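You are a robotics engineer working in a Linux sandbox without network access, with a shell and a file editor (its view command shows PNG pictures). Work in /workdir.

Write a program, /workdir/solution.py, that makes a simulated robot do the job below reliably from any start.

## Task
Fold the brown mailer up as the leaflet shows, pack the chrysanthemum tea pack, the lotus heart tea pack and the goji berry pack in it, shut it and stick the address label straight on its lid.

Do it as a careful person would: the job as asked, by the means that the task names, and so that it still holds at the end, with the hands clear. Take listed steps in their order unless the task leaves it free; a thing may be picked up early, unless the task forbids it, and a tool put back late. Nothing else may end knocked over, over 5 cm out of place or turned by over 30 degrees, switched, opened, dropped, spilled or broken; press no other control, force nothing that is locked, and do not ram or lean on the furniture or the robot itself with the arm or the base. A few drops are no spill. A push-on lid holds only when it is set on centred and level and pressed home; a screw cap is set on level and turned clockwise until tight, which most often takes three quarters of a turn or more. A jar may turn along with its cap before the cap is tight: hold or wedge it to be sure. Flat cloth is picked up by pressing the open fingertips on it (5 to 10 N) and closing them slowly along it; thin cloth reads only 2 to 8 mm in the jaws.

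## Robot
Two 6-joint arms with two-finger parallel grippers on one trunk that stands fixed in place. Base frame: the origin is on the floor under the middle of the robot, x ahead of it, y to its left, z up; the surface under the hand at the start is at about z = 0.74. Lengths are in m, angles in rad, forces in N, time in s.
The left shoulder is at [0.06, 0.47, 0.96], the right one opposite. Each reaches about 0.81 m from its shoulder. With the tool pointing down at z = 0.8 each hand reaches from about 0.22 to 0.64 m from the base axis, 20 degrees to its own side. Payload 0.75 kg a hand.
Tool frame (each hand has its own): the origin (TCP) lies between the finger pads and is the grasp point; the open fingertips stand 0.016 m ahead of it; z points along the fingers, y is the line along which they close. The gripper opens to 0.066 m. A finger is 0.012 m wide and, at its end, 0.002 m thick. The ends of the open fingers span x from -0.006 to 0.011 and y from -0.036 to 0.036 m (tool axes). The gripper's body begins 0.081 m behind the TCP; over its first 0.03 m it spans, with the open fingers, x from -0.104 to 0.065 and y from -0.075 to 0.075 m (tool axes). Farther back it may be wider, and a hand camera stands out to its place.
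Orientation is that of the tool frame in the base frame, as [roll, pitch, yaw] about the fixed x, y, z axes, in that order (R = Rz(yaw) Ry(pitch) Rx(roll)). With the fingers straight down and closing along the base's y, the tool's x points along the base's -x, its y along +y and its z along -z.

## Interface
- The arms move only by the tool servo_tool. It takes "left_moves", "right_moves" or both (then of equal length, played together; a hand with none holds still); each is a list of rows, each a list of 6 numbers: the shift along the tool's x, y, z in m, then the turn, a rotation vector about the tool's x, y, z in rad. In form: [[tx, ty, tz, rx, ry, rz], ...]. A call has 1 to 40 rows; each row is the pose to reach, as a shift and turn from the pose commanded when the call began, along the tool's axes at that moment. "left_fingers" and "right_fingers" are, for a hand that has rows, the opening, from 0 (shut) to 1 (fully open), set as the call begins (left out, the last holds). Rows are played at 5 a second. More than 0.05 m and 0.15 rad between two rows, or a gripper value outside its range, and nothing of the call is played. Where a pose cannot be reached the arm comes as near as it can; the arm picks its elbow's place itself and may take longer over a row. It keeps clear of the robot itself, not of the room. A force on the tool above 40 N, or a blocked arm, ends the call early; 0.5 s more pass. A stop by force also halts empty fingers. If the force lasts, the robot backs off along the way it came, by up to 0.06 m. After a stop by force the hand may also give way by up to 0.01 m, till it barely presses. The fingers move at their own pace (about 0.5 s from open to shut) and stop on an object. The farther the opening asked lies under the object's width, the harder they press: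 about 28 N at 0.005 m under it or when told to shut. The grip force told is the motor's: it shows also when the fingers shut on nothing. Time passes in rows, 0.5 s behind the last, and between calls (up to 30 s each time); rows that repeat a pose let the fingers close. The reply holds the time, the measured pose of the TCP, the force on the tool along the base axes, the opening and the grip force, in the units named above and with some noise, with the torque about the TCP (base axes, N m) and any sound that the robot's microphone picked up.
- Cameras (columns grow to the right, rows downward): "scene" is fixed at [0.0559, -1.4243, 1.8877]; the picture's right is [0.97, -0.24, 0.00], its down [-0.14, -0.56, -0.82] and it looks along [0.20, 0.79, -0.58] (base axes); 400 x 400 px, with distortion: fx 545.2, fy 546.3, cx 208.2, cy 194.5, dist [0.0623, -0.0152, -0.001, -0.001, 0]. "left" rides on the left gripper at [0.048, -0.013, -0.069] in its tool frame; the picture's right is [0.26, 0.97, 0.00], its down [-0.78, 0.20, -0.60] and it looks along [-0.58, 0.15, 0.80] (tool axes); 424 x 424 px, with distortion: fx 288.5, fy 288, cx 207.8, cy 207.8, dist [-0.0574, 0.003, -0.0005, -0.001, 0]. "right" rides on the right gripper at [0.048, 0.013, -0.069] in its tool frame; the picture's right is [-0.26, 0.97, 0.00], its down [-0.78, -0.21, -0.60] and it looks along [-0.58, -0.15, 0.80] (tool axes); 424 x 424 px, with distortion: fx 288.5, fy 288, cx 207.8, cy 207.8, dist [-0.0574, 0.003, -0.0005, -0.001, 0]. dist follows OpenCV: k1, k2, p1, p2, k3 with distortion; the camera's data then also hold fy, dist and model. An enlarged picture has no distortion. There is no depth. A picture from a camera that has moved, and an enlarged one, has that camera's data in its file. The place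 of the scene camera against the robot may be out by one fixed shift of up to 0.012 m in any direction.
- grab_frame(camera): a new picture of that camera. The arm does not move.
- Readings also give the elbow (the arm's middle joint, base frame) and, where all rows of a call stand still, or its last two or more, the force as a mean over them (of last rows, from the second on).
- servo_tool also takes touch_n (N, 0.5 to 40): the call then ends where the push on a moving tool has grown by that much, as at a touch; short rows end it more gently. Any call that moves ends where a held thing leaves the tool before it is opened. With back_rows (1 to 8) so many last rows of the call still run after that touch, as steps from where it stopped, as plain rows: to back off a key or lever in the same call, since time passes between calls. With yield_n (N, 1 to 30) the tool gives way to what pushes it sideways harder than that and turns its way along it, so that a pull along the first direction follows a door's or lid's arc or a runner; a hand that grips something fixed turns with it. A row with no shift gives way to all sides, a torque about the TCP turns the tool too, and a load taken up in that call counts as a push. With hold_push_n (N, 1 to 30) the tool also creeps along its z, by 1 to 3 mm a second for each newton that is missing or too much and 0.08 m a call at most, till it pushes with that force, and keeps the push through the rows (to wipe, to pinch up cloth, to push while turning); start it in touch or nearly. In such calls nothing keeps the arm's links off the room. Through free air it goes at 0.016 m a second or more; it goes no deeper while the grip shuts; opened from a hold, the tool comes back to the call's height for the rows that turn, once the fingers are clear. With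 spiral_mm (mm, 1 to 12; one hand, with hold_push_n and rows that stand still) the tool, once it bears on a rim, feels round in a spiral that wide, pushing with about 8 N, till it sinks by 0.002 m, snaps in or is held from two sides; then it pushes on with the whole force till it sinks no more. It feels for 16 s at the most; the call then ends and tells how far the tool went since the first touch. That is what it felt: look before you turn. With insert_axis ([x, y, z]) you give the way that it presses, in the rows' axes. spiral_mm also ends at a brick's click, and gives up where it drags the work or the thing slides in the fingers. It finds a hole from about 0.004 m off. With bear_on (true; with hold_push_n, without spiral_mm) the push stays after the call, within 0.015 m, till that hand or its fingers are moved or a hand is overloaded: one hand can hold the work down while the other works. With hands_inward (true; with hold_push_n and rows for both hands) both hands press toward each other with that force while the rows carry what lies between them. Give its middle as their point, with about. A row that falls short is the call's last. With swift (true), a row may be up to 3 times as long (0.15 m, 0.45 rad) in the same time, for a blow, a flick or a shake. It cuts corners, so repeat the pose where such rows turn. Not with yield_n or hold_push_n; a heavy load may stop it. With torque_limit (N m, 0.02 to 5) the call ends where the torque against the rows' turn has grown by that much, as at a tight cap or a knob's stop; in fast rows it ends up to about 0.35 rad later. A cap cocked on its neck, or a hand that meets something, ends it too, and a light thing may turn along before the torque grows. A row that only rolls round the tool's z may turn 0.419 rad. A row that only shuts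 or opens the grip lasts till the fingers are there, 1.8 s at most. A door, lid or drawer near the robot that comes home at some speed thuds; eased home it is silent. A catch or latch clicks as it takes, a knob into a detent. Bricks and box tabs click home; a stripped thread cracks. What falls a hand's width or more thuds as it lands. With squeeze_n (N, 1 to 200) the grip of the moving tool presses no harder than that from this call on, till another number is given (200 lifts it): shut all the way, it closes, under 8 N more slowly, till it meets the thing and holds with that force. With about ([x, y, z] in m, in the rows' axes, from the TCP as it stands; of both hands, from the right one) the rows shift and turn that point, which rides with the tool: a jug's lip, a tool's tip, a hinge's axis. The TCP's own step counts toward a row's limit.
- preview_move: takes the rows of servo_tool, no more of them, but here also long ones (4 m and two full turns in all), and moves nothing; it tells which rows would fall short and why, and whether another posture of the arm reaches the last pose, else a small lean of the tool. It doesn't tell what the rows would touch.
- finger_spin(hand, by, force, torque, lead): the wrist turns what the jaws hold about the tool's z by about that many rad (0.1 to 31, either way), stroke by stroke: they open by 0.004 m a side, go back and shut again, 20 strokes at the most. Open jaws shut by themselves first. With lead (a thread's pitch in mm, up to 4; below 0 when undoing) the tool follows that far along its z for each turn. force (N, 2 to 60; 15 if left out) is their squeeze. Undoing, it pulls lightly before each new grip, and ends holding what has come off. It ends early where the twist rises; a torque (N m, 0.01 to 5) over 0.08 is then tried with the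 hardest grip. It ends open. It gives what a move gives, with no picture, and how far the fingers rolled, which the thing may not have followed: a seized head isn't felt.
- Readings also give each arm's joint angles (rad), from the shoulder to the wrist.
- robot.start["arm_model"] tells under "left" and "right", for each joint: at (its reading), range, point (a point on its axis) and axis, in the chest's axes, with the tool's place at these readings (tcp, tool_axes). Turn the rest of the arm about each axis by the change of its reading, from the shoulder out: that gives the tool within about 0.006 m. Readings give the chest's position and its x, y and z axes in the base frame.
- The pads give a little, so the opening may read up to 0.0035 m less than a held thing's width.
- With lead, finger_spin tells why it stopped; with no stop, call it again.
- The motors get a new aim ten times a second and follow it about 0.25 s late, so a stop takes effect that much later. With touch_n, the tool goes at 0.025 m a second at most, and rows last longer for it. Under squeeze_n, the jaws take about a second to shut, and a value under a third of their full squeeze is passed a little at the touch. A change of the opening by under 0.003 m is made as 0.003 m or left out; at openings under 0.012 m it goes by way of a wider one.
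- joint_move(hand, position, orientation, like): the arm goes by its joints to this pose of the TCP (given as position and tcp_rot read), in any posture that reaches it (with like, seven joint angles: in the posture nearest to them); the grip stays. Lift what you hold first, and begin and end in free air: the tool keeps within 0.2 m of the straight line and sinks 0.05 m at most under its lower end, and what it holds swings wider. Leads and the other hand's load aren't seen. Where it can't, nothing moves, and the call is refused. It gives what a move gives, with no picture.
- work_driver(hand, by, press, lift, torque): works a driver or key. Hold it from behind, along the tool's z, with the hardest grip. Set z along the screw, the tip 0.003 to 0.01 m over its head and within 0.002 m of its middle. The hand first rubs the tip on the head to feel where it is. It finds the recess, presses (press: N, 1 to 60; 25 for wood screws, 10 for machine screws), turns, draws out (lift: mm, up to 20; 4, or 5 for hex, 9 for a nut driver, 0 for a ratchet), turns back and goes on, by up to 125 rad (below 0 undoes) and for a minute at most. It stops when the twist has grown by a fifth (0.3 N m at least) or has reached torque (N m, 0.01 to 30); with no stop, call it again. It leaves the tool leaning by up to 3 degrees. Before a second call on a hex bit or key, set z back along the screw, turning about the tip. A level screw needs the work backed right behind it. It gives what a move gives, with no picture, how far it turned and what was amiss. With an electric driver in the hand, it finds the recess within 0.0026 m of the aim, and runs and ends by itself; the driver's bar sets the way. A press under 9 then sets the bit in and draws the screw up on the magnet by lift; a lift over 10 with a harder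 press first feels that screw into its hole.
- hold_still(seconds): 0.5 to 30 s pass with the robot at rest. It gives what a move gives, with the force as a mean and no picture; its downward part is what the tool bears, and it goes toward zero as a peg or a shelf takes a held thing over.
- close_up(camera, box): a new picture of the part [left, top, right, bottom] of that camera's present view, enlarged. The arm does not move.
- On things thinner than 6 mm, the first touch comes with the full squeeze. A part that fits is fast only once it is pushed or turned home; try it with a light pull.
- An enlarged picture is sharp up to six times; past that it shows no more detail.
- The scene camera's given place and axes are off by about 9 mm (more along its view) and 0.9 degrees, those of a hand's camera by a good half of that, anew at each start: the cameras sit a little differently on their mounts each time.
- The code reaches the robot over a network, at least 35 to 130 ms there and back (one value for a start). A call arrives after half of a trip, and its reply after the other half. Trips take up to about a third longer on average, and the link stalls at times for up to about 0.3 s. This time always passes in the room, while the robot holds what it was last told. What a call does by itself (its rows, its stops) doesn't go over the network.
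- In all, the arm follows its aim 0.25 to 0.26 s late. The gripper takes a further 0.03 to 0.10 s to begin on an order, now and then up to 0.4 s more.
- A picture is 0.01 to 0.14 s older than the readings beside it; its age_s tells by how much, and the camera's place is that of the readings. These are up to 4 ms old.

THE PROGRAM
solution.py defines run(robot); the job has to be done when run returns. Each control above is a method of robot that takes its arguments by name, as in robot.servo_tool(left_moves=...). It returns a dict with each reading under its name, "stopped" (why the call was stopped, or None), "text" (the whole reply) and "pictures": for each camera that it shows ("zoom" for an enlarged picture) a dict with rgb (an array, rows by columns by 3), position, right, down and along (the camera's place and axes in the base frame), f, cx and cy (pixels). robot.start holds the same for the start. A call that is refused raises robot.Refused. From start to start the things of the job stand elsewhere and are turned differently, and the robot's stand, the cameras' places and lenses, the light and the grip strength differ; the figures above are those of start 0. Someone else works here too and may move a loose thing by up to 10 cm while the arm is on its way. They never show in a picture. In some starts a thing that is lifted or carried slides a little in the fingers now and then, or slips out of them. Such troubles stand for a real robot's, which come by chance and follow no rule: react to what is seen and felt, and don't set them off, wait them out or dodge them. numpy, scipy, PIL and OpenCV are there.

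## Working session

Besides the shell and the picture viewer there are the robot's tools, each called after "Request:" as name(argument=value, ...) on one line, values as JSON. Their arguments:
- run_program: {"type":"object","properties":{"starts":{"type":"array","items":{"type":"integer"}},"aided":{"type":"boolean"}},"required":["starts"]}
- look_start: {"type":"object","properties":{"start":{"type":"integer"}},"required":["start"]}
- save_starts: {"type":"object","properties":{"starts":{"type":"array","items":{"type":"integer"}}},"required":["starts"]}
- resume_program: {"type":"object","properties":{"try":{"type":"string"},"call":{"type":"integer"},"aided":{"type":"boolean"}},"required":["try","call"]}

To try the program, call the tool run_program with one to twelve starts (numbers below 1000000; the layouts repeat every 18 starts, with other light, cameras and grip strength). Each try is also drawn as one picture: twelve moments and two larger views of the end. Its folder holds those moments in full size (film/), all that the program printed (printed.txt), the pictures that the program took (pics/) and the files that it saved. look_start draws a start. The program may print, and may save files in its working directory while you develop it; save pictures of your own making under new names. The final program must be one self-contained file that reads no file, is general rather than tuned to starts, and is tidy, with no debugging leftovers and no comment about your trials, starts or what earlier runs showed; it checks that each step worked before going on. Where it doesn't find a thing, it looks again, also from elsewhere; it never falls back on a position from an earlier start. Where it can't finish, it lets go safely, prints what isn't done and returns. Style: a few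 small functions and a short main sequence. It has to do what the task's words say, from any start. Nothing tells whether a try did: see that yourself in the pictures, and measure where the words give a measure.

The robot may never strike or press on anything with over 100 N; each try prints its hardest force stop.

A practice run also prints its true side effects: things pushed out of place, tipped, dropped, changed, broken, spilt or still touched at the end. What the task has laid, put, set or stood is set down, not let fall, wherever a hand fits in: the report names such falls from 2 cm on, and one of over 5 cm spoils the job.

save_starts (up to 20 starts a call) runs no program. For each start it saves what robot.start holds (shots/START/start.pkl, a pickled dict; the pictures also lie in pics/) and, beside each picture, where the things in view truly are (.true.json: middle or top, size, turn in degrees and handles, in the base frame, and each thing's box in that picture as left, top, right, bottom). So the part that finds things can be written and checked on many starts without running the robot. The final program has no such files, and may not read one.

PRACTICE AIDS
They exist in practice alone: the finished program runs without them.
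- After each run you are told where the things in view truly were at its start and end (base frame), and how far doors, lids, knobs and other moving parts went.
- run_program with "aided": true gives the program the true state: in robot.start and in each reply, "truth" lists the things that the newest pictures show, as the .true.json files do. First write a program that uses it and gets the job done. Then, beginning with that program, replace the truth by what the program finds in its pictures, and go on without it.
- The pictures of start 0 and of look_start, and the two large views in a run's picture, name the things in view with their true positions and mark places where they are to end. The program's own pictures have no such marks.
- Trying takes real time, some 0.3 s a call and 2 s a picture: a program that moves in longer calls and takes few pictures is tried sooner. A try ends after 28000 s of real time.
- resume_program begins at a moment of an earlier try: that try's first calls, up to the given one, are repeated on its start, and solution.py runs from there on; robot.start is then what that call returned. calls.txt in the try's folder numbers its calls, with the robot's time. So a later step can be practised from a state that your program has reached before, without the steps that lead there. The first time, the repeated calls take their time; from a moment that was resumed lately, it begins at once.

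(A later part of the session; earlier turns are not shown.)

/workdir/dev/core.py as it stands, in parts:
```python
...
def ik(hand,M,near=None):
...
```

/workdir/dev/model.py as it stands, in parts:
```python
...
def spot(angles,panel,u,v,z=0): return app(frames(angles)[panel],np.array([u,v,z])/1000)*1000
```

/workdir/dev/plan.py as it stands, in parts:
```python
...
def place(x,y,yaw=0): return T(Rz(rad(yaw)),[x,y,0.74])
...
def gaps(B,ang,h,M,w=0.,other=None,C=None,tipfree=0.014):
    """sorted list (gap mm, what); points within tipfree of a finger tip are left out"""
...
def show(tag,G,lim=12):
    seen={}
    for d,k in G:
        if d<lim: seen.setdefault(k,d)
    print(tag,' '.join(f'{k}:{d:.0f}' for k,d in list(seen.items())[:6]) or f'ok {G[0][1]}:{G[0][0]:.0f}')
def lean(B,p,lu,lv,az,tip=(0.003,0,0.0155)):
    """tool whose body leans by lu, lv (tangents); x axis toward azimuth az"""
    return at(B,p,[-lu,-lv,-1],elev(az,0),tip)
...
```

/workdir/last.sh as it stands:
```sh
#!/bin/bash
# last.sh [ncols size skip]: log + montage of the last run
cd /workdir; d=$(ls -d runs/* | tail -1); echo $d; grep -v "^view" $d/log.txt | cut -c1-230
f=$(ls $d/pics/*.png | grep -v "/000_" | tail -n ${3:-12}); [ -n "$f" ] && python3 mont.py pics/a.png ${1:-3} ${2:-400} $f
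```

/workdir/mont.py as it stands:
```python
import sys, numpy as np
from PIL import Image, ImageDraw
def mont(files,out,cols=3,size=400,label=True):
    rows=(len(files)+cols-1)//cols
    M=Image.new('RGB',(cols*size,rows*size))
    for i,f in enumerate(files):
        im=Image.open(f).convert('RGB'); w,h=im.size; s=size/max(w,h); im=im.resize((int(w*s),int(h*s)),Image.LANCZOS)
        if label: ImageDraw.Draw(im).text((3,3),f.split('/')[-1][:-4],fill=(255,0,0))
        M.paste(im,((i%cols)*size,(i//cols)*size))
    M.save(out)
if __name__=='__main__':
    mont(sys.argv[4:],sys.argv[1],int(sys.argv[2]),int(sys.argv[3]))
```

Request:
resume_program(try="026_start3", call=81, aided=true)

```text
start 3: the program ran to its end; ended at 201 s after 22 calls; force stops 0; side effects: tp box left inner is still touched; picture: runs/030_start3/film.png
truly, at the start (base frame, m): brown mailer middle [0.328, -0.001, 0.741], turned -94.0 degrees; chrysanthemum tea pack middle [0.521, 0.203, 0.756], turned -4.0 degrees; brown mailer inside top [0.332, -0.001, 0.743], turned -94.0 degrees; lotus heart tea pack middle [0.532, 0.29, 0.756], turned -11.0 degrees; goji berry pack middle [0.543, 0.378, 0.756], turned -5.0 degrees; address label middle [0.382, -0.39, 0.815], turned -79.0 degrees; brown mailer left inner wall middle [0.34, 0.201, 0.742], turned to -0.0 degrees (shut 90.0, open 0.0); brown mailer left wall top middle [0.338, 0.165, 0.742], turned to -0.0 degrees (shut 90.0, open 0.0); brown mailer left outer wall middle [0.336, 0.13, 0.741], turned to 0.0 degrees (shut 90.0, open 0.0); brown mailer right front ear middle [0.23, -0.117, 0.741], turned to -0.0 degrees (shut 90.0, open 0.0); brown mailer right outer wall middle [0.32, -0.132, 0.741],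 turned to 0.0 degrees (shut 90.0, open 0.0); brown mailer front wall middle [0.237, 0.005, 0.741], turned to 0.0 degrees (shut 90.0, open 0.0); brown mailer right wall top middle [0.318, -0.168, 0.741], turned to -0.0 degrees (shut 90.0, open 0.0); brown mailer left back ear middle [0.425, 0.114, 0.741], turned to 0.0 degrees (shut 90.0, open 0.0); brown mailer left front ear middle [0.245, 0.125, 0.741], turned to -0.0 degrees (shut 90.0, open 0.0); brown mailer right inner wall middle [0.316, -0.203, 0.741], turned to -0.0 degrees (shut 90.0, open 0.0)
truly, at the end (base frame, m): brown mailer middle [0.366, -0.029, 0.742], turned -92.0 degrees; chrysanthemum tea pack middle [0.521, 0.203, 0.756], turned -4.0 degrees; brown mailer inside top [0.37, -0.029, 0.744], turned -92.0 degrees; lotus heart tea pack middle [0.532, 0.29, 0.756], turned -11.0 degrees; goji berry pack middle [0.543, 0.378, 0.756], turned -5.0 degrees; address label middle [0.382, -0.39, 0.815], turned -79.0 degrees; brown mailer left inner wall middle [0.373, 0.173, 0.741], turned to 0.8 degrees (shut 90.0, open 0.0); brown mailer left wall top middle [0.372, 0.138, 0.742], turned to 0.5 degrees (shut 90.0, open 0.0); brown mailer left outer wall middle [0.37, 0.102, 0.742], turned to -1.7 degrees (shut 90.0, open 0.0); brown mailer left front ear middle [0.28, 0.095, 0.744], turned to 0.6 degrees (shut 90.0, open 0.0); brown mailer left back ear middle [0.455, 0.089, 0.761], turned to -6.7 degrees (shut 90.0, open 0.0); brown mailer back wall middle [0.45, -0.032, 0.764], turned to 40.6 degrees (shut 90.0, open 0.0); brown mailer right back ear middle [0.446, -0.153, 0.761], turned to -3.9 degrees (shut 90.0, open 0.0); brown mailer right lid wing middle [0.516, -0.146, 0.821], turned to 1.3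 degrees (shut 90.0, open 0.0); brown mailer lid middle [0.519, -0.034, 0.821], turned to -1.6 degrees (shut 90.0, open 0.0); brown mailer right outer wall middle [0.362, -0.16, 0.742], turned to 0.4 degrees (shut 90.0, open 0.0)
truly, parts that move: brown mailer left inner wall turns from 90 (shut) to 0 (open) degrees: -0 at the start, -0 to 1.3 on the way, 0.8 at the end; brown mailer left wall top turns from 90 (shut) to 0 (open) degrees: -0 at the start, -0 to 1 on the way, 0.5 at the end; brown mailer left outer wall turns from 90 (shut) to 0 (open) degrees: 0 at the start, -2.2 to 0 on the way, -1.7 at the end; brown mailer right front ear turns from 90 (shut) to 0 (open) degrees: -0 at the start, -0 to -0 on the way, -0 at the end; brown mailer right outer wall turns from 90 (shut) to 0 (open) degrees: 0 at the start, 0 to 0.4 on the way, 0.4 at the end; brown mailer front wall turns from 90 (shut) to 0 (open) degrees: 0 at the start, 0 to 0 on the way, 0 at the end; brown mailer right wall top turns from 90 (shut) to 0 (open) degrees: -0 at the start, -0 to -0 on the way, -0 at the end; brown mailer left back ear turns from 90 (shut) to 0 (open) degrees: 0 at the start, -17.3 to 0 on the way, -6.7 at the end
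```

```bash
cd /workdir; ./last.sh 4 400 4
```

```text
runs/030_start3
start #82 box[0 0]0 back=84 bearL=-17 bearR=-16 front=2
at 72 #84 r[ 94 -62 118] F[-4 -4 0] box[0 0]0 back=70 bearL=-17 bearR=-16 front=2
held #85 box[0 0]0 back=70 bearL=-17 bearR=-16 front=2
rest #87 box[0 0]0 back=70 bearL=-17 bearR=-16 front=2
rest later #88 box[0 0]0 back=70 bearL=-17 bearR=-16 front=2
at 60 #89 r[116 -60 107] F[-5 -6 1] box[0 0]0 back=59 bearL=-14 bearR=-15 front=6 outerL=-2
held #90 box[0 0]0 back=58 bearL=-14 bearR=-15 front=6 outerL=-2
rest #92 box[0 0]0 back=64 bearL=-14 bearR=-14 front=2
rest later #93 box[0 0]0 back=64 bearL=-14 bearR=-14 front=2
at 45 #94 r[143 -58 89] F[-4 -4 2] box[0 0]0 back=44 bearL=-8 bearR=-12 front=6 outerL=-2
held #95 box[0 0]0 back=44 bearL=-8 bearR=-11 front=4 outerL=-2
rest #97 box[0 0]0 back=60 bearL=-11 bearR=-10 front=2
rest later #98 box[0 0]0 back=60 bearL=-11 bearR=-10 front=2
at 30 #99 r[161 -58 63] F[-4 -4 2] box[0 0]0 back=30 bearL=-5 bearR=-5 front=4 lid=-2 outerL=-2
held #100 box[0 0]0 back=29 bearL=-5 bearR=-4 front=4 lid=-2 outerL=-2
rest #102 box[0 0]0 back=41 bearL=-7 bearR=-4 front=4 lid=-2 outerL=-2
rest later #103 box[0 0]0 back=41 bearL=-7 bearR=-4 front=4 lid=-2 outerL=-2
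```

```bash
cd /workdir
cat > dev/p1.py <<'E'
from plan import *
B=place(0.372,0); ang={'back':86,'front':86,'bearL':-10,'bearR':-10,'fearL':-10,'fearR':-10}
H=lean(B,[-10,-40,3],-0.15,-0.15,0); show('H',gaps(B,ang,'right',H),25)
def key(ear,a,b,rho,z,lu,lv,w,side,az=270):
    s=1 if ear[0]=='b' else -1; A={**ang,ear:b}; p=spot({**ang,ear:a},ear,s*(59+z),95+rho,0); R=lean(B,p,lu,lv,az)[:3,:3]; tip=(0.008,side*np.sign(R[0,1])*(w/2+0.001),0.0155)
    M=lean(B,p,lu,lv,az,tip); show(f'{ear} {a} {p.round()}',gaps(B,A,'left',M,w,(H,0.)),20)
for a,z,lu,lv in ((-32,50,-.55,.45),(-10,46,-.5,.45),(30,42,-.45,.45),(60,36,-.5,.4),(90,28,-.6,.3),(120,22,-.65,.2),(145,20,-.7,.15)): key('bearL',a,max(a,-10),40,z,lu,lv,0.02,1)
ang['bearL']=83
for a,z,lu,lv in ((-40,45,-.1,.3),(-10,45,-.1,.3),(30,45,-.1,.3),(60,42,-.1,.3),(90,40,0,.3),(125,40,0,.3)): key('fearL',a,max(a,-10),38,z,lu,lv,0.066,1)
E
cd dev; time python3 p1.py
```

```text
H fing-base:5 rail-fearR:16 cam-wingR:19 d405-front:21
bearL -32 [ 85. 128.  50.] fing-wingL:-4 d405-feeder:-3 sing:2 rail-wingL:3 fing-bearL:5 cam-wingL:8
bearL -10 [ 71. 134.  47.] d405-feeder:-5 fing-wingL:2 sing:3 rail-wingL:7 fing-bearL:11 cam-wingL:14
bearL 30 [ 43. 130.  45.] d405-feeder:-6 fing-bearL:-1 sing:3 rail-wingL:8
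bearL 60 [ 28. 116.  40.] fing-bearL:-2 sing:4 d405-feeder:5 roll:14 rail-wingL:17
bearL 90 [21. 96. 32.] fing-bearL:1 fing-fearL:1 rail-fearL:19
bearL 120 [25. 76. 26.] fing-front:-4 cam-OTHER.rail:-4 fing-bearL:1 rail-fearL:7 d405-fearL:19
bearL 145 [36. 63. 23.] cam-OTHER.rail:-17 rail-fearL:-2 fing-front:-0 fing-bearL:1 moto-OTHER.rail:15 rail-OTHER.rail:18
fearL -40 [-88. 123.  45.] finger1-platform:-4 rail-platform:3 fing-fearL:9
fearL -10 [-70. 132.  46.] fing-fearL:-1 rail-platform:5 finger1-platform:12
fearL 30 [-44. 129.  48.] fing-fearL:0
fearL 60 [-30. 115.  46.] fing-fearL:-2
fearL 90 [-24.  96.  44.] fing-fearL:1
fearL 125 [-30.  74.  44.] fing-fearL:2 cam-OTHER.rail:11
real	0m0.800s
user	0m0.711s
sys	0m0.131s
```

```bash
cd /workdir; cat > dev/p1.py <<'E'
from plan import *
B=place(0.372,0); ang={'back':86,'front':86,'bearL':-10,'bearR':-10,'fearL':-10,'fearR':-10}
H=lean(B,[0,-185,3],0,-0.1,90); show('H',gaps(B,ang,'right',H,0.066),25)
def key(ear,a,b,rho,z,lu,lv,w,side,az=270):
    s=1 if ear[0]=='b' else -1; A={**ang,ear:b}; p=spot({**ang,ear:a},ear,s*(59+z),95+rho,0); R=lean(B,p,lu,lv,az)[:3,:3]; tip=(0.008 if az>180 else -0.002,side*np.sign(R[0,1])*(w/2+0.001),0.0155)
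    M=lean(B,p,lu,lv,az,tip); show(f'{ear} {a} {p.round()} {ik("left",M)[3:].round(1)}',gaps(B,A,'left',M,w,(H,0.066)),16)
for az in (270,240,90):
  print(az)
  for a,rho,z,lu,lv in ((-28,46,48,-.62,.15),(-10,46,46,-.58,.15),(30,44,42,-.5,.15),(60,40,36,-.5,.15),(90,38,30,-.55,.15),(120,38,26,-.6,.1),(145,40,25,-.65,.05)): key('bearL',a,max(a,-10),rho,z,lu,lv,0.014,1,az)
E
cd dev; time python3 p1.py
```

```text
H fing-innerR:6 d405-feeder:10
270
bearL -28 [ 85. 135.  48.] [-0.9  0.4  3.1] REACH:-50 fing-wingL:-11 rail-wingL:-5 fing-bearL:4 cam-wingL:7
bearL -10 [ 72. 140.  47.] [-0.8  0.4  3.1] REACH:-50 fing-wingL:-1 rail-wingL:0 fing-bearL:9 cam-wingL:14
bearL 30 [ 41. 134.  45.] [-0.7  0.4  3. ] REACH:-50 fing-bearL:-1 rail-wingL:8
bearL 60 [ 28. 116.  40.] [-0.7  0.4  3.1] REACH:-50 fing-bearL:-4
bearL 90 [23. 96. 34.] [-0.8  0.4 -3. ] REACH:-50 fing-bearL:-2
bearL 120 [27. 77. 30.] [-0.9  0.5 -3. ] fing-bearL:-0 roll:5 rail-fearL:14
bearL 145 [37. 63. 28.] [-0.9  0.6 -3. ] fing-bearL:1 roll:5 rail-front:7
240
bearL -28 [ 85. 135.  48.] [-0.9  0.4  2.7] fing-wingL:-12 rail-wingL:-8 fing-bearL:4 finger1-packs:15 cam-wingL:15
bearL -10 [ 72. 140.  47.] [-0.8  0.4  2.6] rail-wingL:-2 fing-wingL:0 fing-bearL:9
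bearL 30 [ 41. 134.  45.] [-0.7  0.4  2.5] fing-bearL:1 rail-wingL:7
bearL 60 [ 28. 116.  40.] [-0.7  0.4  2.6] fing-bearL:-5 rail-wingL:10
bearL 90 [23. 96. 34.] [-0.8  0.4  2.8] fing-bearL:-4 rail-wingL:15
bearL 120 [27. 77. 30.] [-0.9  0.5  2.8] fing-bearL:-2 fing-front:6 rail-fearL:14
bearL 145 [37. 63. 28.] [-0.9  0.6  2.8] fing-bearL:0 rail-fearL:7 fing-front:8
90
bearL -28 [ 85. 135.  48.] [-0.9  0.4 -0. ] fing-wingL:-13 rail-wingL:-6 fing-bearL:4
bearL -10 [ 72. 140.  47.] [-0.8  0.4 -0. ] fing-wingL:-2 rail-wingL:-1 fing-bearL:9
bearL 30 [ 41. 134.  45.] [-0.7  0.4 -0.1] fing-bearL:-2 rail-wingL:8
bearL 60 [ 28. 116.  40.] [-0.7  0.4 -0. ] fing-bearL:-5
bearL 90 [23. 96. 34.] [-0.8  0.5  0.1] fing-bearL:-5
bearL 120 [27. 77. 30.] [-0.8  0.6  0.1] fing-bearL:-2 rail-fearL:14
bearL 145 [37. 63. 28.] [-0.9  0.6  0.1] fing-bearL:0 rail-front:7
real	0m0.534s
user	0m0.660s
sys	0m0.068s
```

```bash
cd /workdir; ls; ls dev runs
```

```text
__pycache__
dev
geo.py
last.sh
mk.sh
mont.py
pics
runs
shots
solution.py
start0
dev:
an.py
an1.py
an10.py
an11.py
an12.py
an13.py
an14.py
an15.py
an2.py
an3.py
an4.py
an5.py
an6.py
an7.py
an8.py
an9.py
core.py
dev.py
e.py
e1.py
e10.py
e2.py
e3.py
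e4.py
e5.py
e6.py
e7.py
e8.py
e9.py
kin0.py
lay.py
lib.py
model.py
p1.py
plan.py
sel.py
steps.py
steps_v1.py
tmp_steps.py
trial.py
vis0.py
viz.py

runs:
002_start4
003_start4
004_start3
005_start16
006_start3
007_start3
007_start5
008_start3
009_start3
010_start21
010_start3
010_start39
011_start3
012_start21
012_start3
012_start39
013_start21
013_start3
013_start39
014_start3
015_start3
016_start3
017_start3
018_start3
019_start3
020_start3
021_start3
022_start3
023_start3
024_start3
025_start3
026_start3
027_start3
028_start3
029_start3
030_start3
```

```bash
cd /workdir; cat dev/core.py dev/model.py
```

```text
import numpy as np, cv2
from scipy.spatial.transform import Rotation as Ro
SIDE={'left':1,'right':-1}
OTHER={'left':'right','right':'left'}
inv=np.linalg.inv; norm=np.linalg.norm; rad=np.radians; deg=np.degrees
def Rz(a): c,s=np.cos(a),np.sin(a); return np.array([[c,-s,0],[s,c,0],[0,0,1.]])
def Ry(a): c,s=np.cos(a),np.sin(a); return np.array([[c,0,s],[0,1,0],[-s,0,c]])
def Rx(a): c,s=np.cos(a),np.sin(a); return np.array([[1,0,0],[0,c,-s],[0,s,c]])
def T(R=np.eye(3),p=(0,0,0)):
    M=np.eye(4); M[:3,:3]=R; M[:3,3]=p; return M
def expT(x): return T(cv2.Rodrigues(np.array(x[3:],float))[0],x[:3])
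def logT(M): return np.r_[M[:3,3],Ro.from_matrix(M[:3,:3]).as_rotvec()]
def app(M,P): return np.asarray(P)@M[:3,:3].T+M[:3,3]
def unit(v): v=np.array(v,float); return v/norm(v)
def tool(z,x):
    z=unit(z); x=np.array(x,float); x=unit(x-z*(x@z)); return np.column_stack([x,np.cross(z,x),z])
def elev(az,el): return np.array([np.cos(rad(az))*np.cos(rad(el)),np.sin(rad(az))*np.cos(rad(el)),-np.sin(rad(el))])
def interp(A,B,ds=0.02,da=0.12,n=None):
    rv=logT(inv(A)@B)[3:]; d=B[:3,3]-A[:3,3]
    if n is None: n=max(1,int(np.ceil(max(norm(d)/ds,norm(rv)/da))))
    return [T(A[:3,:3]@cv2.Rodrigues(rv*k/n)[0],A[:3,3]+d*k/n) for k in range(1,n+1)]
LIM=np.array([[-3.054,3.054],[-1.815,1.2217],[0.035,3.1067],[-3.054,3.054],[-1.8326,2.199],[-3.054,3.054]])
def chain(hand,q):
    s=-SIDE[hand]; B=Rz(s*q[0]); sh=np.array([0.06,-s*0.47,0.96]); el=sh+B@Ry(q[1])@[0.0595,0,0.3]; F=B@Ry(q[1]+q[2]); w=el+F@[0,0,0.3]
    R=F@Rz(s*q[3])@Ry(q[4])@Rz(s*q[5])
    return T(R,w+0.1998*R[:,2]),sh,el,w
def fk(hand,q): return chain(hand,q)[0]
def ik(hand,M,near=None):
    s=-SIDE[hand]; R=M[:3,:3]; w=M[:3,3]-0.1998*R[:,2]-[0.06,-s*0.47,0.96]
    a=np.arctan2(w[1],w[0]); L=np.hypot(0.0595,0.3); b=np.arctan2(0.0595,0.3); c=(w@w-L*L-0.09)/(2*L*0.3)
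    if abs(c)>1: return None
    e=np.arccos(c); q1=np.arctan2(np.hypot(w[0],w[1]),w[2])-np.arctan2(0.3*np.sin(e),L+0.3*np.cos(e))-b
    W=(Rz(a)@Ry(q1+e+b)).T@R
    Q=[np.array([s*a,q1,e+b,s*np.arctan2(g*W[1,2],g*W[0,2]),g*np.arccos(np.clip(W[2,2],-1,1)),s*np.arctan2(g*W[2,1],-g*W[2,0])]) for g in (1,-1)]
    if near is None: return Q[0]
    return min((near+(q-near+np.pi)%(2*np.pi)-np.pi for q in Q),key=lambda q:np.abs(q-near).sum())
def okq(q,m=0.05): return q is not None and (q>LIM[:,0]+m).all() and (q<LIM[:,1]-m).all()
def gravity(h,q):
    M,sh,el,w=chain(h,q); d=Rz(-SIDE[h]*q[0])[:,0]
    return 9.81*((0.6*(el-sh)+0.75*((el+w)/2-sh)+0.9*(w+0.1*M[:3,2]-sh))@d)
def friction(h,q):
    g=gravity(h,q); return np.array([2.,5+1.4*g,8,1.5,3,2.5])/1000,np.array([0,2.6*g-10,0,0,0,0])/1000
class Unreachable(Exception): pass
class Stopped(Exception): pass
DOWN=tool([0,0,-1],[-1,0,0])
STIFF=np.array([160,260,400,70,110,20.]); TIP=np.array([0.003,0,0.0155]); NONE=np.zeros(3)
def jac(h,q):
    t=app(fk(h,q),TIP); return np.array([(app(fk(h,q+1e-6*d),TIP)-t)/1e-6 for d in np.eye(6)]).T
class Rig:
    def __init__(s,robot):
        s.robot=robot; s.last=robot.start
        s.off={h:np.zeros(6) for h in SIDE}; s.mount={}; s.lag={h:np.zeros((2,6)) for h in SIDE}; s.way={h:np.zeros(6) for h in SIDE}
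        s.cmd={h:T(DOWN,s.read(h)[:3,3]) for h in SIDE}; s.aim={h:s.readq(h) for h in SIDE}; s.push={h:NONE for h in SIDE}
    def call(s,name,**k):
        r=getattr(s.robot,name)(**k)
        if 'left_position' in r: s.last=r
        return r
    def read(s,h): return T(Ro.from_euler('xyz',s.last[h+'_tcp_rot']).as_matrix(),s.last[h+'_position'])
    def readq(s,h):
        q=np.delete(s.last[h+'_joint angles'],2); p=ik(h,s.read(h),q)
        return p if p is not None and np.abs(p-q).max()<0.02 else q
    def q(s,h): return s.readq(h)+s.off[h]
    def pose(s,h): return fk(h,s.q(h))
    def goal(s,h): return fk(h,s.aim[h]+s.off[h])
    def here(s,h): return [(s.aim[h]+s.off[h],s.push[h])]
    def playq(s,paths,**k):
        n=max(map(len,paths.values())); cmds={}; aims={}
        for h,p in paths.items():
            cmds[h]=[]; aims[h]=[]; a=s.aim[h]; way=s.way[h]; p0=s.push[h]
            for q,push in list(p)+[p[-1]]*(n-len(p)):
                J=jac(h,q); q=q-s.off[h]; way=np.clip(way+(q-a+J.T@(push-p0)/STIFF*0.15)/0.003,-1,1); a=q; p0=push; F,sag=friction(h,q)
                lag=s.lag[h]; cmds[h].append(fk(h,q+J.T@push/STIFF+F*way-sag+lag[0]*(1-way)/2+lag[1]*(1+way)/2)); aims[h].append((a,way,push))
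        rows=[]; at=dict(s.cmd)
        for i in range(n):
            m=max(len(interp(at[h],cmds[h][i],0.048,0.145)) for h in paths); parts={h:interp(at[h],cmds[h][i],n=m) for h in paths}
            rows+=[(i,{h:parts[h][j] for h in paths}) for j in range(m)]; at=rows[-1][1]
        for i in range(0,len(rows),40):
            part=rows[i:i+40]
            r=s.call('servo_tool',**k,**{h+'_moves':[logT(inv(s.cmd[h])@c[h]).tolist() for _,c in part] for h in paths})
            for h in paths: s.cmd[h]=part[-1][1][h]; s.aim[h],s.way[h],s.push[h]=aims[h][part[-1][0]]
            if r['stopped']:
                s.say('STOP',r['stopped'])
                for h in paths: s.cmd[h]=s.read(h); s.aim[h]=s.readq(h); s.way[h]=np.zeros(6); s.push[h]=NONE
                raise Stopped(r['stopped'])
        return True
    def line(s,h,goals,ds=0.025,da=0.12):
        A=s.goal(h); q,F=s.here(h)[0]; out=[]
        for B in goals if isinstance(goals,list) else [goals]:
            B,G=B if isinstance(B,tuple) else (B,NONE); G=np.array(G,float); n=max(len(interp(A,B,ds,da)),int(np.ceil(norm(G-F)/6)))
            for i,M in enumerate(interp(A,B,n=n)):
                q=ik(h,M,q)
                if q is None or not okq(q-s.off[h],0.0): raise Unreachable(f'{h} {M[:3,3]} {q}')
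                out.append((q,F+(G-F)*(i+1)/n))
            A=B; F=G
        return out
    def swing(s,h,goals,ds=0.04,da=0.135):
        qa=s.aim[h]+s.off[h]; out=[]
        for G in goals if isinstance(goals,list) else [goals]:
            qb=ik(h,G) if G.ndim==2 else G
            if not okq(qb,0.0): raise Unreachable(f'{h} {G} {qb}')
            Q=np.linspace(qa,qb,41); P=[fk(h,q) for q in Q]; cost=np.cumsum([0]+[max(norm(d[:3])/ds,norm(d[3:])/da) for d in (logT(inv(a)@b) for a,b in zip(P,P[1:]))])
            n=max(1,int(np.ceil(cost[-1]))); out+=[(qa+(qb-qa)*t,NONE) for t in np.interp(np.arange(1,n+1)/n*cost[-1],cost,np.linspace(0,1,41))]; qa=qb
        return out
    def go(s,ds=0.025,da=0.12,**k): return s.playq({h:s.line(h,k.pop(h),ds,da) for h in SIDE if h in k},**k)
    def fly(s,**k): return s.playq({h:s.swing(h,k.pop(h)) for h in SIDE if h in k},**k)
    def grip(s,n=2,**k): return s.playq({h:s.here(h)*n for h in k},**{h+'_fingers':w for h,w in k.items()})
    def trim(s,*hands,n=4,tol=0.0012):
        for i in range(n):
            todo=[h for h in hands if norm(s.pose(h)[:3,3]-s.goal(h)[:3,3])>tol]
            if not todo: break
            for h in todo:
                e=s.aim[h]-s.readq(h); way=s.way[h]
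                for k,d in enumerate((-1,1)): s.lag[h][k]=np.clip(s.lag[h][k]+e*(way*d>0.9)*[1,1,1,0.5,1,0.5],-0.02,0.02)
                s.way[h]=np.where((e*way<0.9*np.abs(e))&(np.abs(e)>[.002,.002,.002,.01,.003,.02]),np.sign(e),way)
            s.playq({h:s.here(h) for h in todo})
    def ease(s,*hands):
        for h in hands: s.way[h]=np.zeros(6)
        s.playq({h:s.here(h) for h in hands})
    def sync(s,h):
        M=s.read(h); p=M[:3,3].round(4); r=Ro.from_matrix(M[:3,:3]).as_euler('xyz').round(3)
        s.call('joint_move',hand=h,position=p.tolist(),orientation=r.tolist()); s.cmd[h]=T(Ro.from_euler('xyz',r).as_matrix(),p); s.aim[h]=ik(h,s.cmd[h],s.readq(h)); s.way[h]=np.zeros(6)
    def pic(s,cam): return s.call('grab_frame',camera=cam)['pictures'][cam]
    def say(s,*a): pass
# ---- vision
def camT(c): return T(Ro.from_matrix(np.column_stack([c['right'],c['down'],c['along']])).as_matrix(),c['position'])
def proj(c,Pc):
    x=Pc[...,0]/Pc[...,2]; y=Pc[...,1]/Pc[...,2]
    if 'dist' in c:
        k1,k2,p1,p2,k3=c['dist']; r=np.minimum(x*x+y*y,2.); g=1+k1*r+k2*r*r+k3*r**3
        x,y=x*g+2*p1*x*y+p2*(r+2*x*x),y*g+p1*(r+2*y*y)+2*p2*x*y
    return np.stack([c['cx']+c['f']*x,c['cy']+c.get('fy',c['f'])*y],-1)
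HALF=[(-113,0),(-115,6.5),(-119,10),(-124,11),(-124,95),(-122,96),(-120.3,124.3),(-106,150),(-66.5,150),(-62.6,146),None,
 (-60.4,152),(-60.4,163.4),None,(-56.3,165),(-53.3,233.5),(-43,233.5),None,(-19.3,233.5),(19.3,233.5),None,(43,233.5),(53.3,233.5),(56.3,165),None,(60.4,163.4),(60.4,152),None,
 (62.6,146),(66.5,150),(106,150),(120.3,124.3),(121.7,102),None,(128.2,96.5),(131.7,105),(138,114),(148,124.3),(162,135),(174.6,142.8),(211.7,142.8),(232,87.6),None,(240,82.5),(275,82.5),(282.3,81),(290.4,75.8),(295,69),(297.3,60),(297.3,0),None,
 (18.5,89.2),(43.5,89.2),(43.5,94.2),(18.5,94.2),(18.5,89.2),None,(-43.5,89.2),(-18.5,89.2),(-18.5,94.2),(-43.5,94.2),(-43.5,89.2)]
def outline(step=4):
    P=[];N=[];K=[]
    for i,(a,b) in enumerate(zip(HALF,HALF[1:])):
        if a is None or b is None: continue
        a=np.array(a,float);b=np.array(b,float);L=np.linalg.norm(b-a);n=max(1,int(L/step)); d=(b-a)/L
        for t in (np.arange(n)+.5)/n:
            for s in (1,-1):
                p=a+t*(b-a); P.append([p[0]/1000,s*p[1]/1000,0.003]); N.append([-d[1],s*d[0],0]); K.append(i>=len(HALF)-11)
    return np.array(P),np.array(N),np.array(K)
OP,ON,OK=outline()
def samp(im,p): p=p.astype(np.float32); return cv2.remap(im,p[...,0],p[...,1],cv2.INTER_LINEAR,borderMode=cv2.BORDER_REPLICATE)
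def feat(c):
    f=c['rgb'].astype(np.float32); return f[...,0]*0.7+f[...,1]*0.3-f[...,2], f.max(2)
def fitcam(c,CB,sig=(0.01,)*3+(0.06,)*3,coarse=40,mask=None):
    F,V=feat(c); F=cv2.GaussianBlur(F,(0,0),0.7); H,W=F.shape; CB0=CB.copy(); sig=np.array(sig)
    def pts(CB):
        Pc=app(CB,OP); p=proj(c,Pc); t=proj(c,app(CB,OP+1e-4*np.cross(ON,[0,0,1])))-p; n=np.stack([-t[:,1],t[:,0]],1); n/=np.linalg.norm(n,axis=1)[:,None]+1e-12
        n*=np.sign(((proj(c,app(CB,OP+1e-4*ON))-p)*n).sum(1))[:,None]
        ok=(Pc[:,2]>0.03)&(np.abs(Pc[:,:2]/Pc[:,2:]).max(1)<1)&(p>3).all(1)&(p<W-4).all(1)
        return p,n,ok
    if coarse:
        G=cv2.GaussianBlur(F,(0,0),2.5); gx=cv2.Sobel(G,-1,1,0)/8; gy=cv2.Sobel(G,-1,0,1)/8; g=np.hypot(gx,gy); k=(cv2.erode(V,np.ones((9,9)))>25)/(g+2); gx*=k;gy*=k
        best=(-1,)
        d=np.stack(np.meshgrid(np.arange(-coarse,coarse+1,2),np.arange(-coarse,coarse+1,2)),-1).reshape(-1,2)
        for rz in np.arange(-0.09,0.091,0.03):
            M=T(Rz(rz))@CB; p,n,ok=pts(M); ok&=~OK
            if ok.sum()<10: continue
            q=p[ok][None]+d[:,None]; s=-(samp(gx,q)*n[ok,0]+samp(gy,q)*n[ok,1]).sum(1); i=s.argmax()
            if s[i]>best[0]: best=(s[i],T(Ry(d[i,0]/c['f']*0.85)@Rx(-d[i,1]/c['f']*0.85))@M)
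        if best[0]>0: CB=best[1]
    for rng in [12,10,8,6,4,3,3,2.5,2.5]:
        p,n,ok=pts(CB)
        if rng>4: ok&=~OK
        if ok.sum()<10: return None
        s=np.arange(-rng-1,rng+1.01,0.5); q=p[ok,None]+n[ok,None]*s[None,:,None]; f=samp(F,q); g=f[:,:-4]-f[:,4:]; s=s[2:-2]
        i=np.clip((g*np.exp(-0.3*(s/rng)**2)).argmax(1),1,len(s)-2); r=np.arange(len(i)); a,b_,d=g[r,i-1],g[r,i],g[r,i+1]
        off=s[i]+0.25*np.clip((a-d)/(a-2*b_+d-1e-6),-2,2); e=p[ok]+n[ok]*off[:,None]
        w=np.clip((b_-5)/10,0,1)*(samp(V,(e+n[ok]*7)[None])[0]>35)
        for it in range(2):
            p0=proj(c,app(CB,OP[ok])); res=((e-p0)*n[ok]).sum(1)
            J=np.stack([((proj(c,app(expT(1e-5*np.eye(6)[k])@CB,OP[ok]))-p0)*n[ok]).sum(1)/1e-5 for k in range(6)],1)
            ww=w/(1+(res/(rng/5))**2)**2/1.0**2; x0=logT(CB@inv(CB0)); A=J.T@(J*ww[:,None])+np.diag(1/sig**2)
            CB=expT(np.linalg.solve(A,J.T@(ww*res)-x0/sig**2))@CB
    good=(w>0.5)&(np.abs(res)<1)
    return dict(CB=CB,n=int(good.sum()),of=int((w>0.5).sum()),rms=np.sqrt(np.mean(res[good]**2)),info=A,P=OP[ok][good],e=e[good],nn=n[ok][good])

def finger_edges(w):
    out=[]; t=np.linspace(0.12,0.9,10)[:,None]
    for s in (1,-1):
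        A=np.array([0.008,s*(w/2+0.002),0.0155]); Ai=np.array([0.008,s*w/2,0.0155]); Bi=np.array([-0.0018,s*w/2,0.0155]); mid=np.array([0.003,s*(w/2+0.003),0])
        out+=[(a+t*(b-a),mid) for a,b in [(A,A+0.035*np.array([0.198,s*0.442,-1])),(Ai,Bi),(Bi,Bi+0.04*np.array([-0.364,s*0.101,-1]))]]
    return out
def fit_fingers(pics,X,w):
    """camera mount from the outline of the open fingers; returns mount and information"""
    c=pics[0]; V=cv2.GaussianBlur(np.mean([p['rgb'].mean(2) for p in pics],0).astype(np.float32),(0,0),0.7); E=finger_edges(w); P=np.vstack([e for e,m in E]); x=np.zeros(6)
    prior=np.diag(1/np.array([.005]*3+[.012]*3)**2); at=lambda x,P:proj(c,app(inv(X@expT(x)),P))
    for rng in [45,30,20,12,6,4,3]:
        p=at(x,P); N=[]
        for e,m in E:
            a=at(x,e); d=a[-1]-a[0]; n=unit([-d[1],d[0]]); N+=[n*np.sign(n@(a[0]-at(x,m)))]*len(e)
        N=np.array(N); s=np.arange(-rng,rng+.1,.25); f=samp(V,p[:,None]+N[:,None]*s[None,:,None]); g=(f[:,8:]-f[:,:-8])*(f[:,:-8]<90)
        off=s[4:-4][g.argmax(1)]; w=(g.max(1)>15)&(p>3).all(1)&(p<V.shape[0]-4).all(1)
        J=np.stack([((at(x+1e-5*d,P)-p)*N).sum(1)/1e-5 for d in np.eye(6)],1); dx=np.zeros(6)
        for it in range(5):
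            ww=w/(1+((off-J@dx)/(rng/5))**2)/(1+rng/5)**2; A=J.T@(J*ww[:,None]); dx=np.linalg.solve(A+prior,J.T@(ww*off)-prior@x)
        x=x+dx
    return X@expT(x),A
def nominal_mount(h):
    s=SIDE[h]; return T(Ro.from_matrix([[0.256*s,-0.7758,-0.5767],[0.9667,0.2055*s,0.1525*s],[0,-0.5966,0.8026]]).as_matrix(),[0.0478,-0.0127*s,-0.0696])
def planar(x): return T(Rz(x[2]),[x[0],x[1],0])
def solve_calibration(views,fingers,B0):
    sig=np.r_[.05,.05,.2,np.tile([.015,.005,.008,.025,.04,.02,.005,.005,.005,.012,.012,.012],2)]; x=np.zeros(27); at={'left':3,'right':15}
    def errors(x):
        out=[]
        for h,q,f in views:
            o=at[h]; out.append(logT(inv(fk(h,q+x[o:o+6])@nominal_mount(h)@expT(x[o+6:o+12]))@B0@planar(x)@inv(f['CB'])))
        return out+[logT(inv(fingers[h][0])@nominal_mount(h)@expT(x[at[h]+6:at[h]+12])) for h in SIDE]
    W=[inv(inv(f['info'])*0.3+np.diag([2e-7]*3+[2e-6]*3)) for h,q,f in views]+[fingers[h][1] for h in SIDE]
    for it in range(7):
        e=np.array(errors(x))
        if it<3: J=np.stack([(np.array(errors(x+1e-5*d))-e)/1e-5 for d in np.eye(27)],2)
        A=np.diag(1/sig**2); g=-x/sig**2; chi=[a@w@a for a,w in zip(e,W)]
        for a,j,w,c in zip(e,J,W,chi): w=w/(1+c/15*(it>1)); A+=j.T@w@j; g-=j.T@w@a
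        x+=np.linalg.solve(A,g)
    return B0@planar(x),{h:x[at[h]:at[h]+6] for h in SIDE},{h:nominal_mount(h)@expT(x[at[h]+6:at[h]+12]) for h in SIDE},np.array(chi)
LOOKS=[((0.30,-0.14,1.02),150,68,180),((0.34,-0.17,0.91),140,45,180),((0.38,-0.17,0.91),160,45,270),((0.29,-0.29,0.89),90,48,240),((0.35,-0.13,0.93),80,80,210),((0.33,-0.15,0.92),350,52,330)]
def mirror(M,h): 
    if h=='right': return M
    S=np.diag([1.,-1,1,1]); return S@M@S
def calibrate(g,B0):
    views=[]; pics={h:[] for h in SIDE}
    for p,az,el,a in LOOKS:
        M=T(tool(elev(az,el),elev(a,0)),p); g.fly(left=mirror(M,'left'),right=M,left_fingers=1,right_fingers=1); g.call('hold_still',seconds=0.5)
        for h in SIDE:
            c=g.pic(h); pics[h].append(c); f=fitcam(c,inv(camT(c))@B0)
            g.say('view',h,f and (f['n'],f['of']))
            if f and f['n']>60 and f['n']>0.85*f['of']: views.append((h,g.readq(h),f))
    fingers={h:fit_fingers(pics[h],nominal_mount(h),g.last[h+'_width']) for h in SIDE}
    B,g.off,g.mount,chi=solve_calibration(views,fingers,B0); g.say('calib',chi.round(0),g.off,logT(inv(B0)@B))
    return B
# ---- mailer model (mm in the flat blank; u toward the lid, v to the left)
def both(half): return half+[(u,-v) for u,v in half[::-1]]
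PANELS={'base':(None,None,None,both([(-59,98.2),(59,98.2)])),
 'front':('base',(-59,0),(-1,0),both([(-113,0.1),(-115,6.5),(-119,10),(-124,11),(-124,95),(-59,95)])),
 'back':('base',(59,0),(1,0),both([(59,95),(124,95)])),
 'lid':('back',(124,0),(1,0),both([(124,87),(238.7,87)])),
 'tuck':('lid',(238.7,0),(1,0),both([(238.7,82.5),(275,82.5),(282.3,81),(290.4,75.8),(295,69),(297.3,60)]))}
for s_,n_ in ((1,'L'),(-1,'R')):
    ear=[(62.6,95),(62.6,146),(66.5,150),(106,150),(120.3,124.3),(122,95)]
    for name,parent,v,shape in [('fear','front',95,[(-u,v) for u,v in ear[::-1]]),('bear','back',95,ear),
        ('wing','lid',87,[(126.5,87),(128.2,96.5),(131.7,105),(138,114),(148,124.3),(162,135),(174.6,142.8),(211.7,142.8),(232,87)]),
        ('outer','base',98.2,[(-60.4,98.2),(-60.4,163.4),(60.4,163.4),(60.4,98.2)]),('top','outer'+n_,163.4,[(-56.4,163.4),(-56.1,170.2),(56.1,170.2),(56.4,163.4)]),
        ('inner','top'+n_,170.2,[(-56.1,170.2),(-53.3,233.5),(53.3,233.5),(56.1,170.2)])]:
        PANELS[name+n_]=(parent,(0,s_*v),(0,s_),[(a,s_*b) for a,b in shape[::s_]])
HINGES=list(PANELS)[1:]
def frames(angles):
    F={'base':np.eye(4)}
    for name in HINGES:
        parent,at,out,_=PANELS[name]; R=cv2.Rodrigues(np.array([out[1],-out[0],0.])*rad(angles.get(name,0)))[0]; c=np.array([*at,1.5])/1000
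        F[name]=F[parent]@T(R,c-R@c)
    return F
def spot(angles,panel,u,v,z=0): return app(frames(angles)[panel],np.array([u,v,z])/1000)*1000
```

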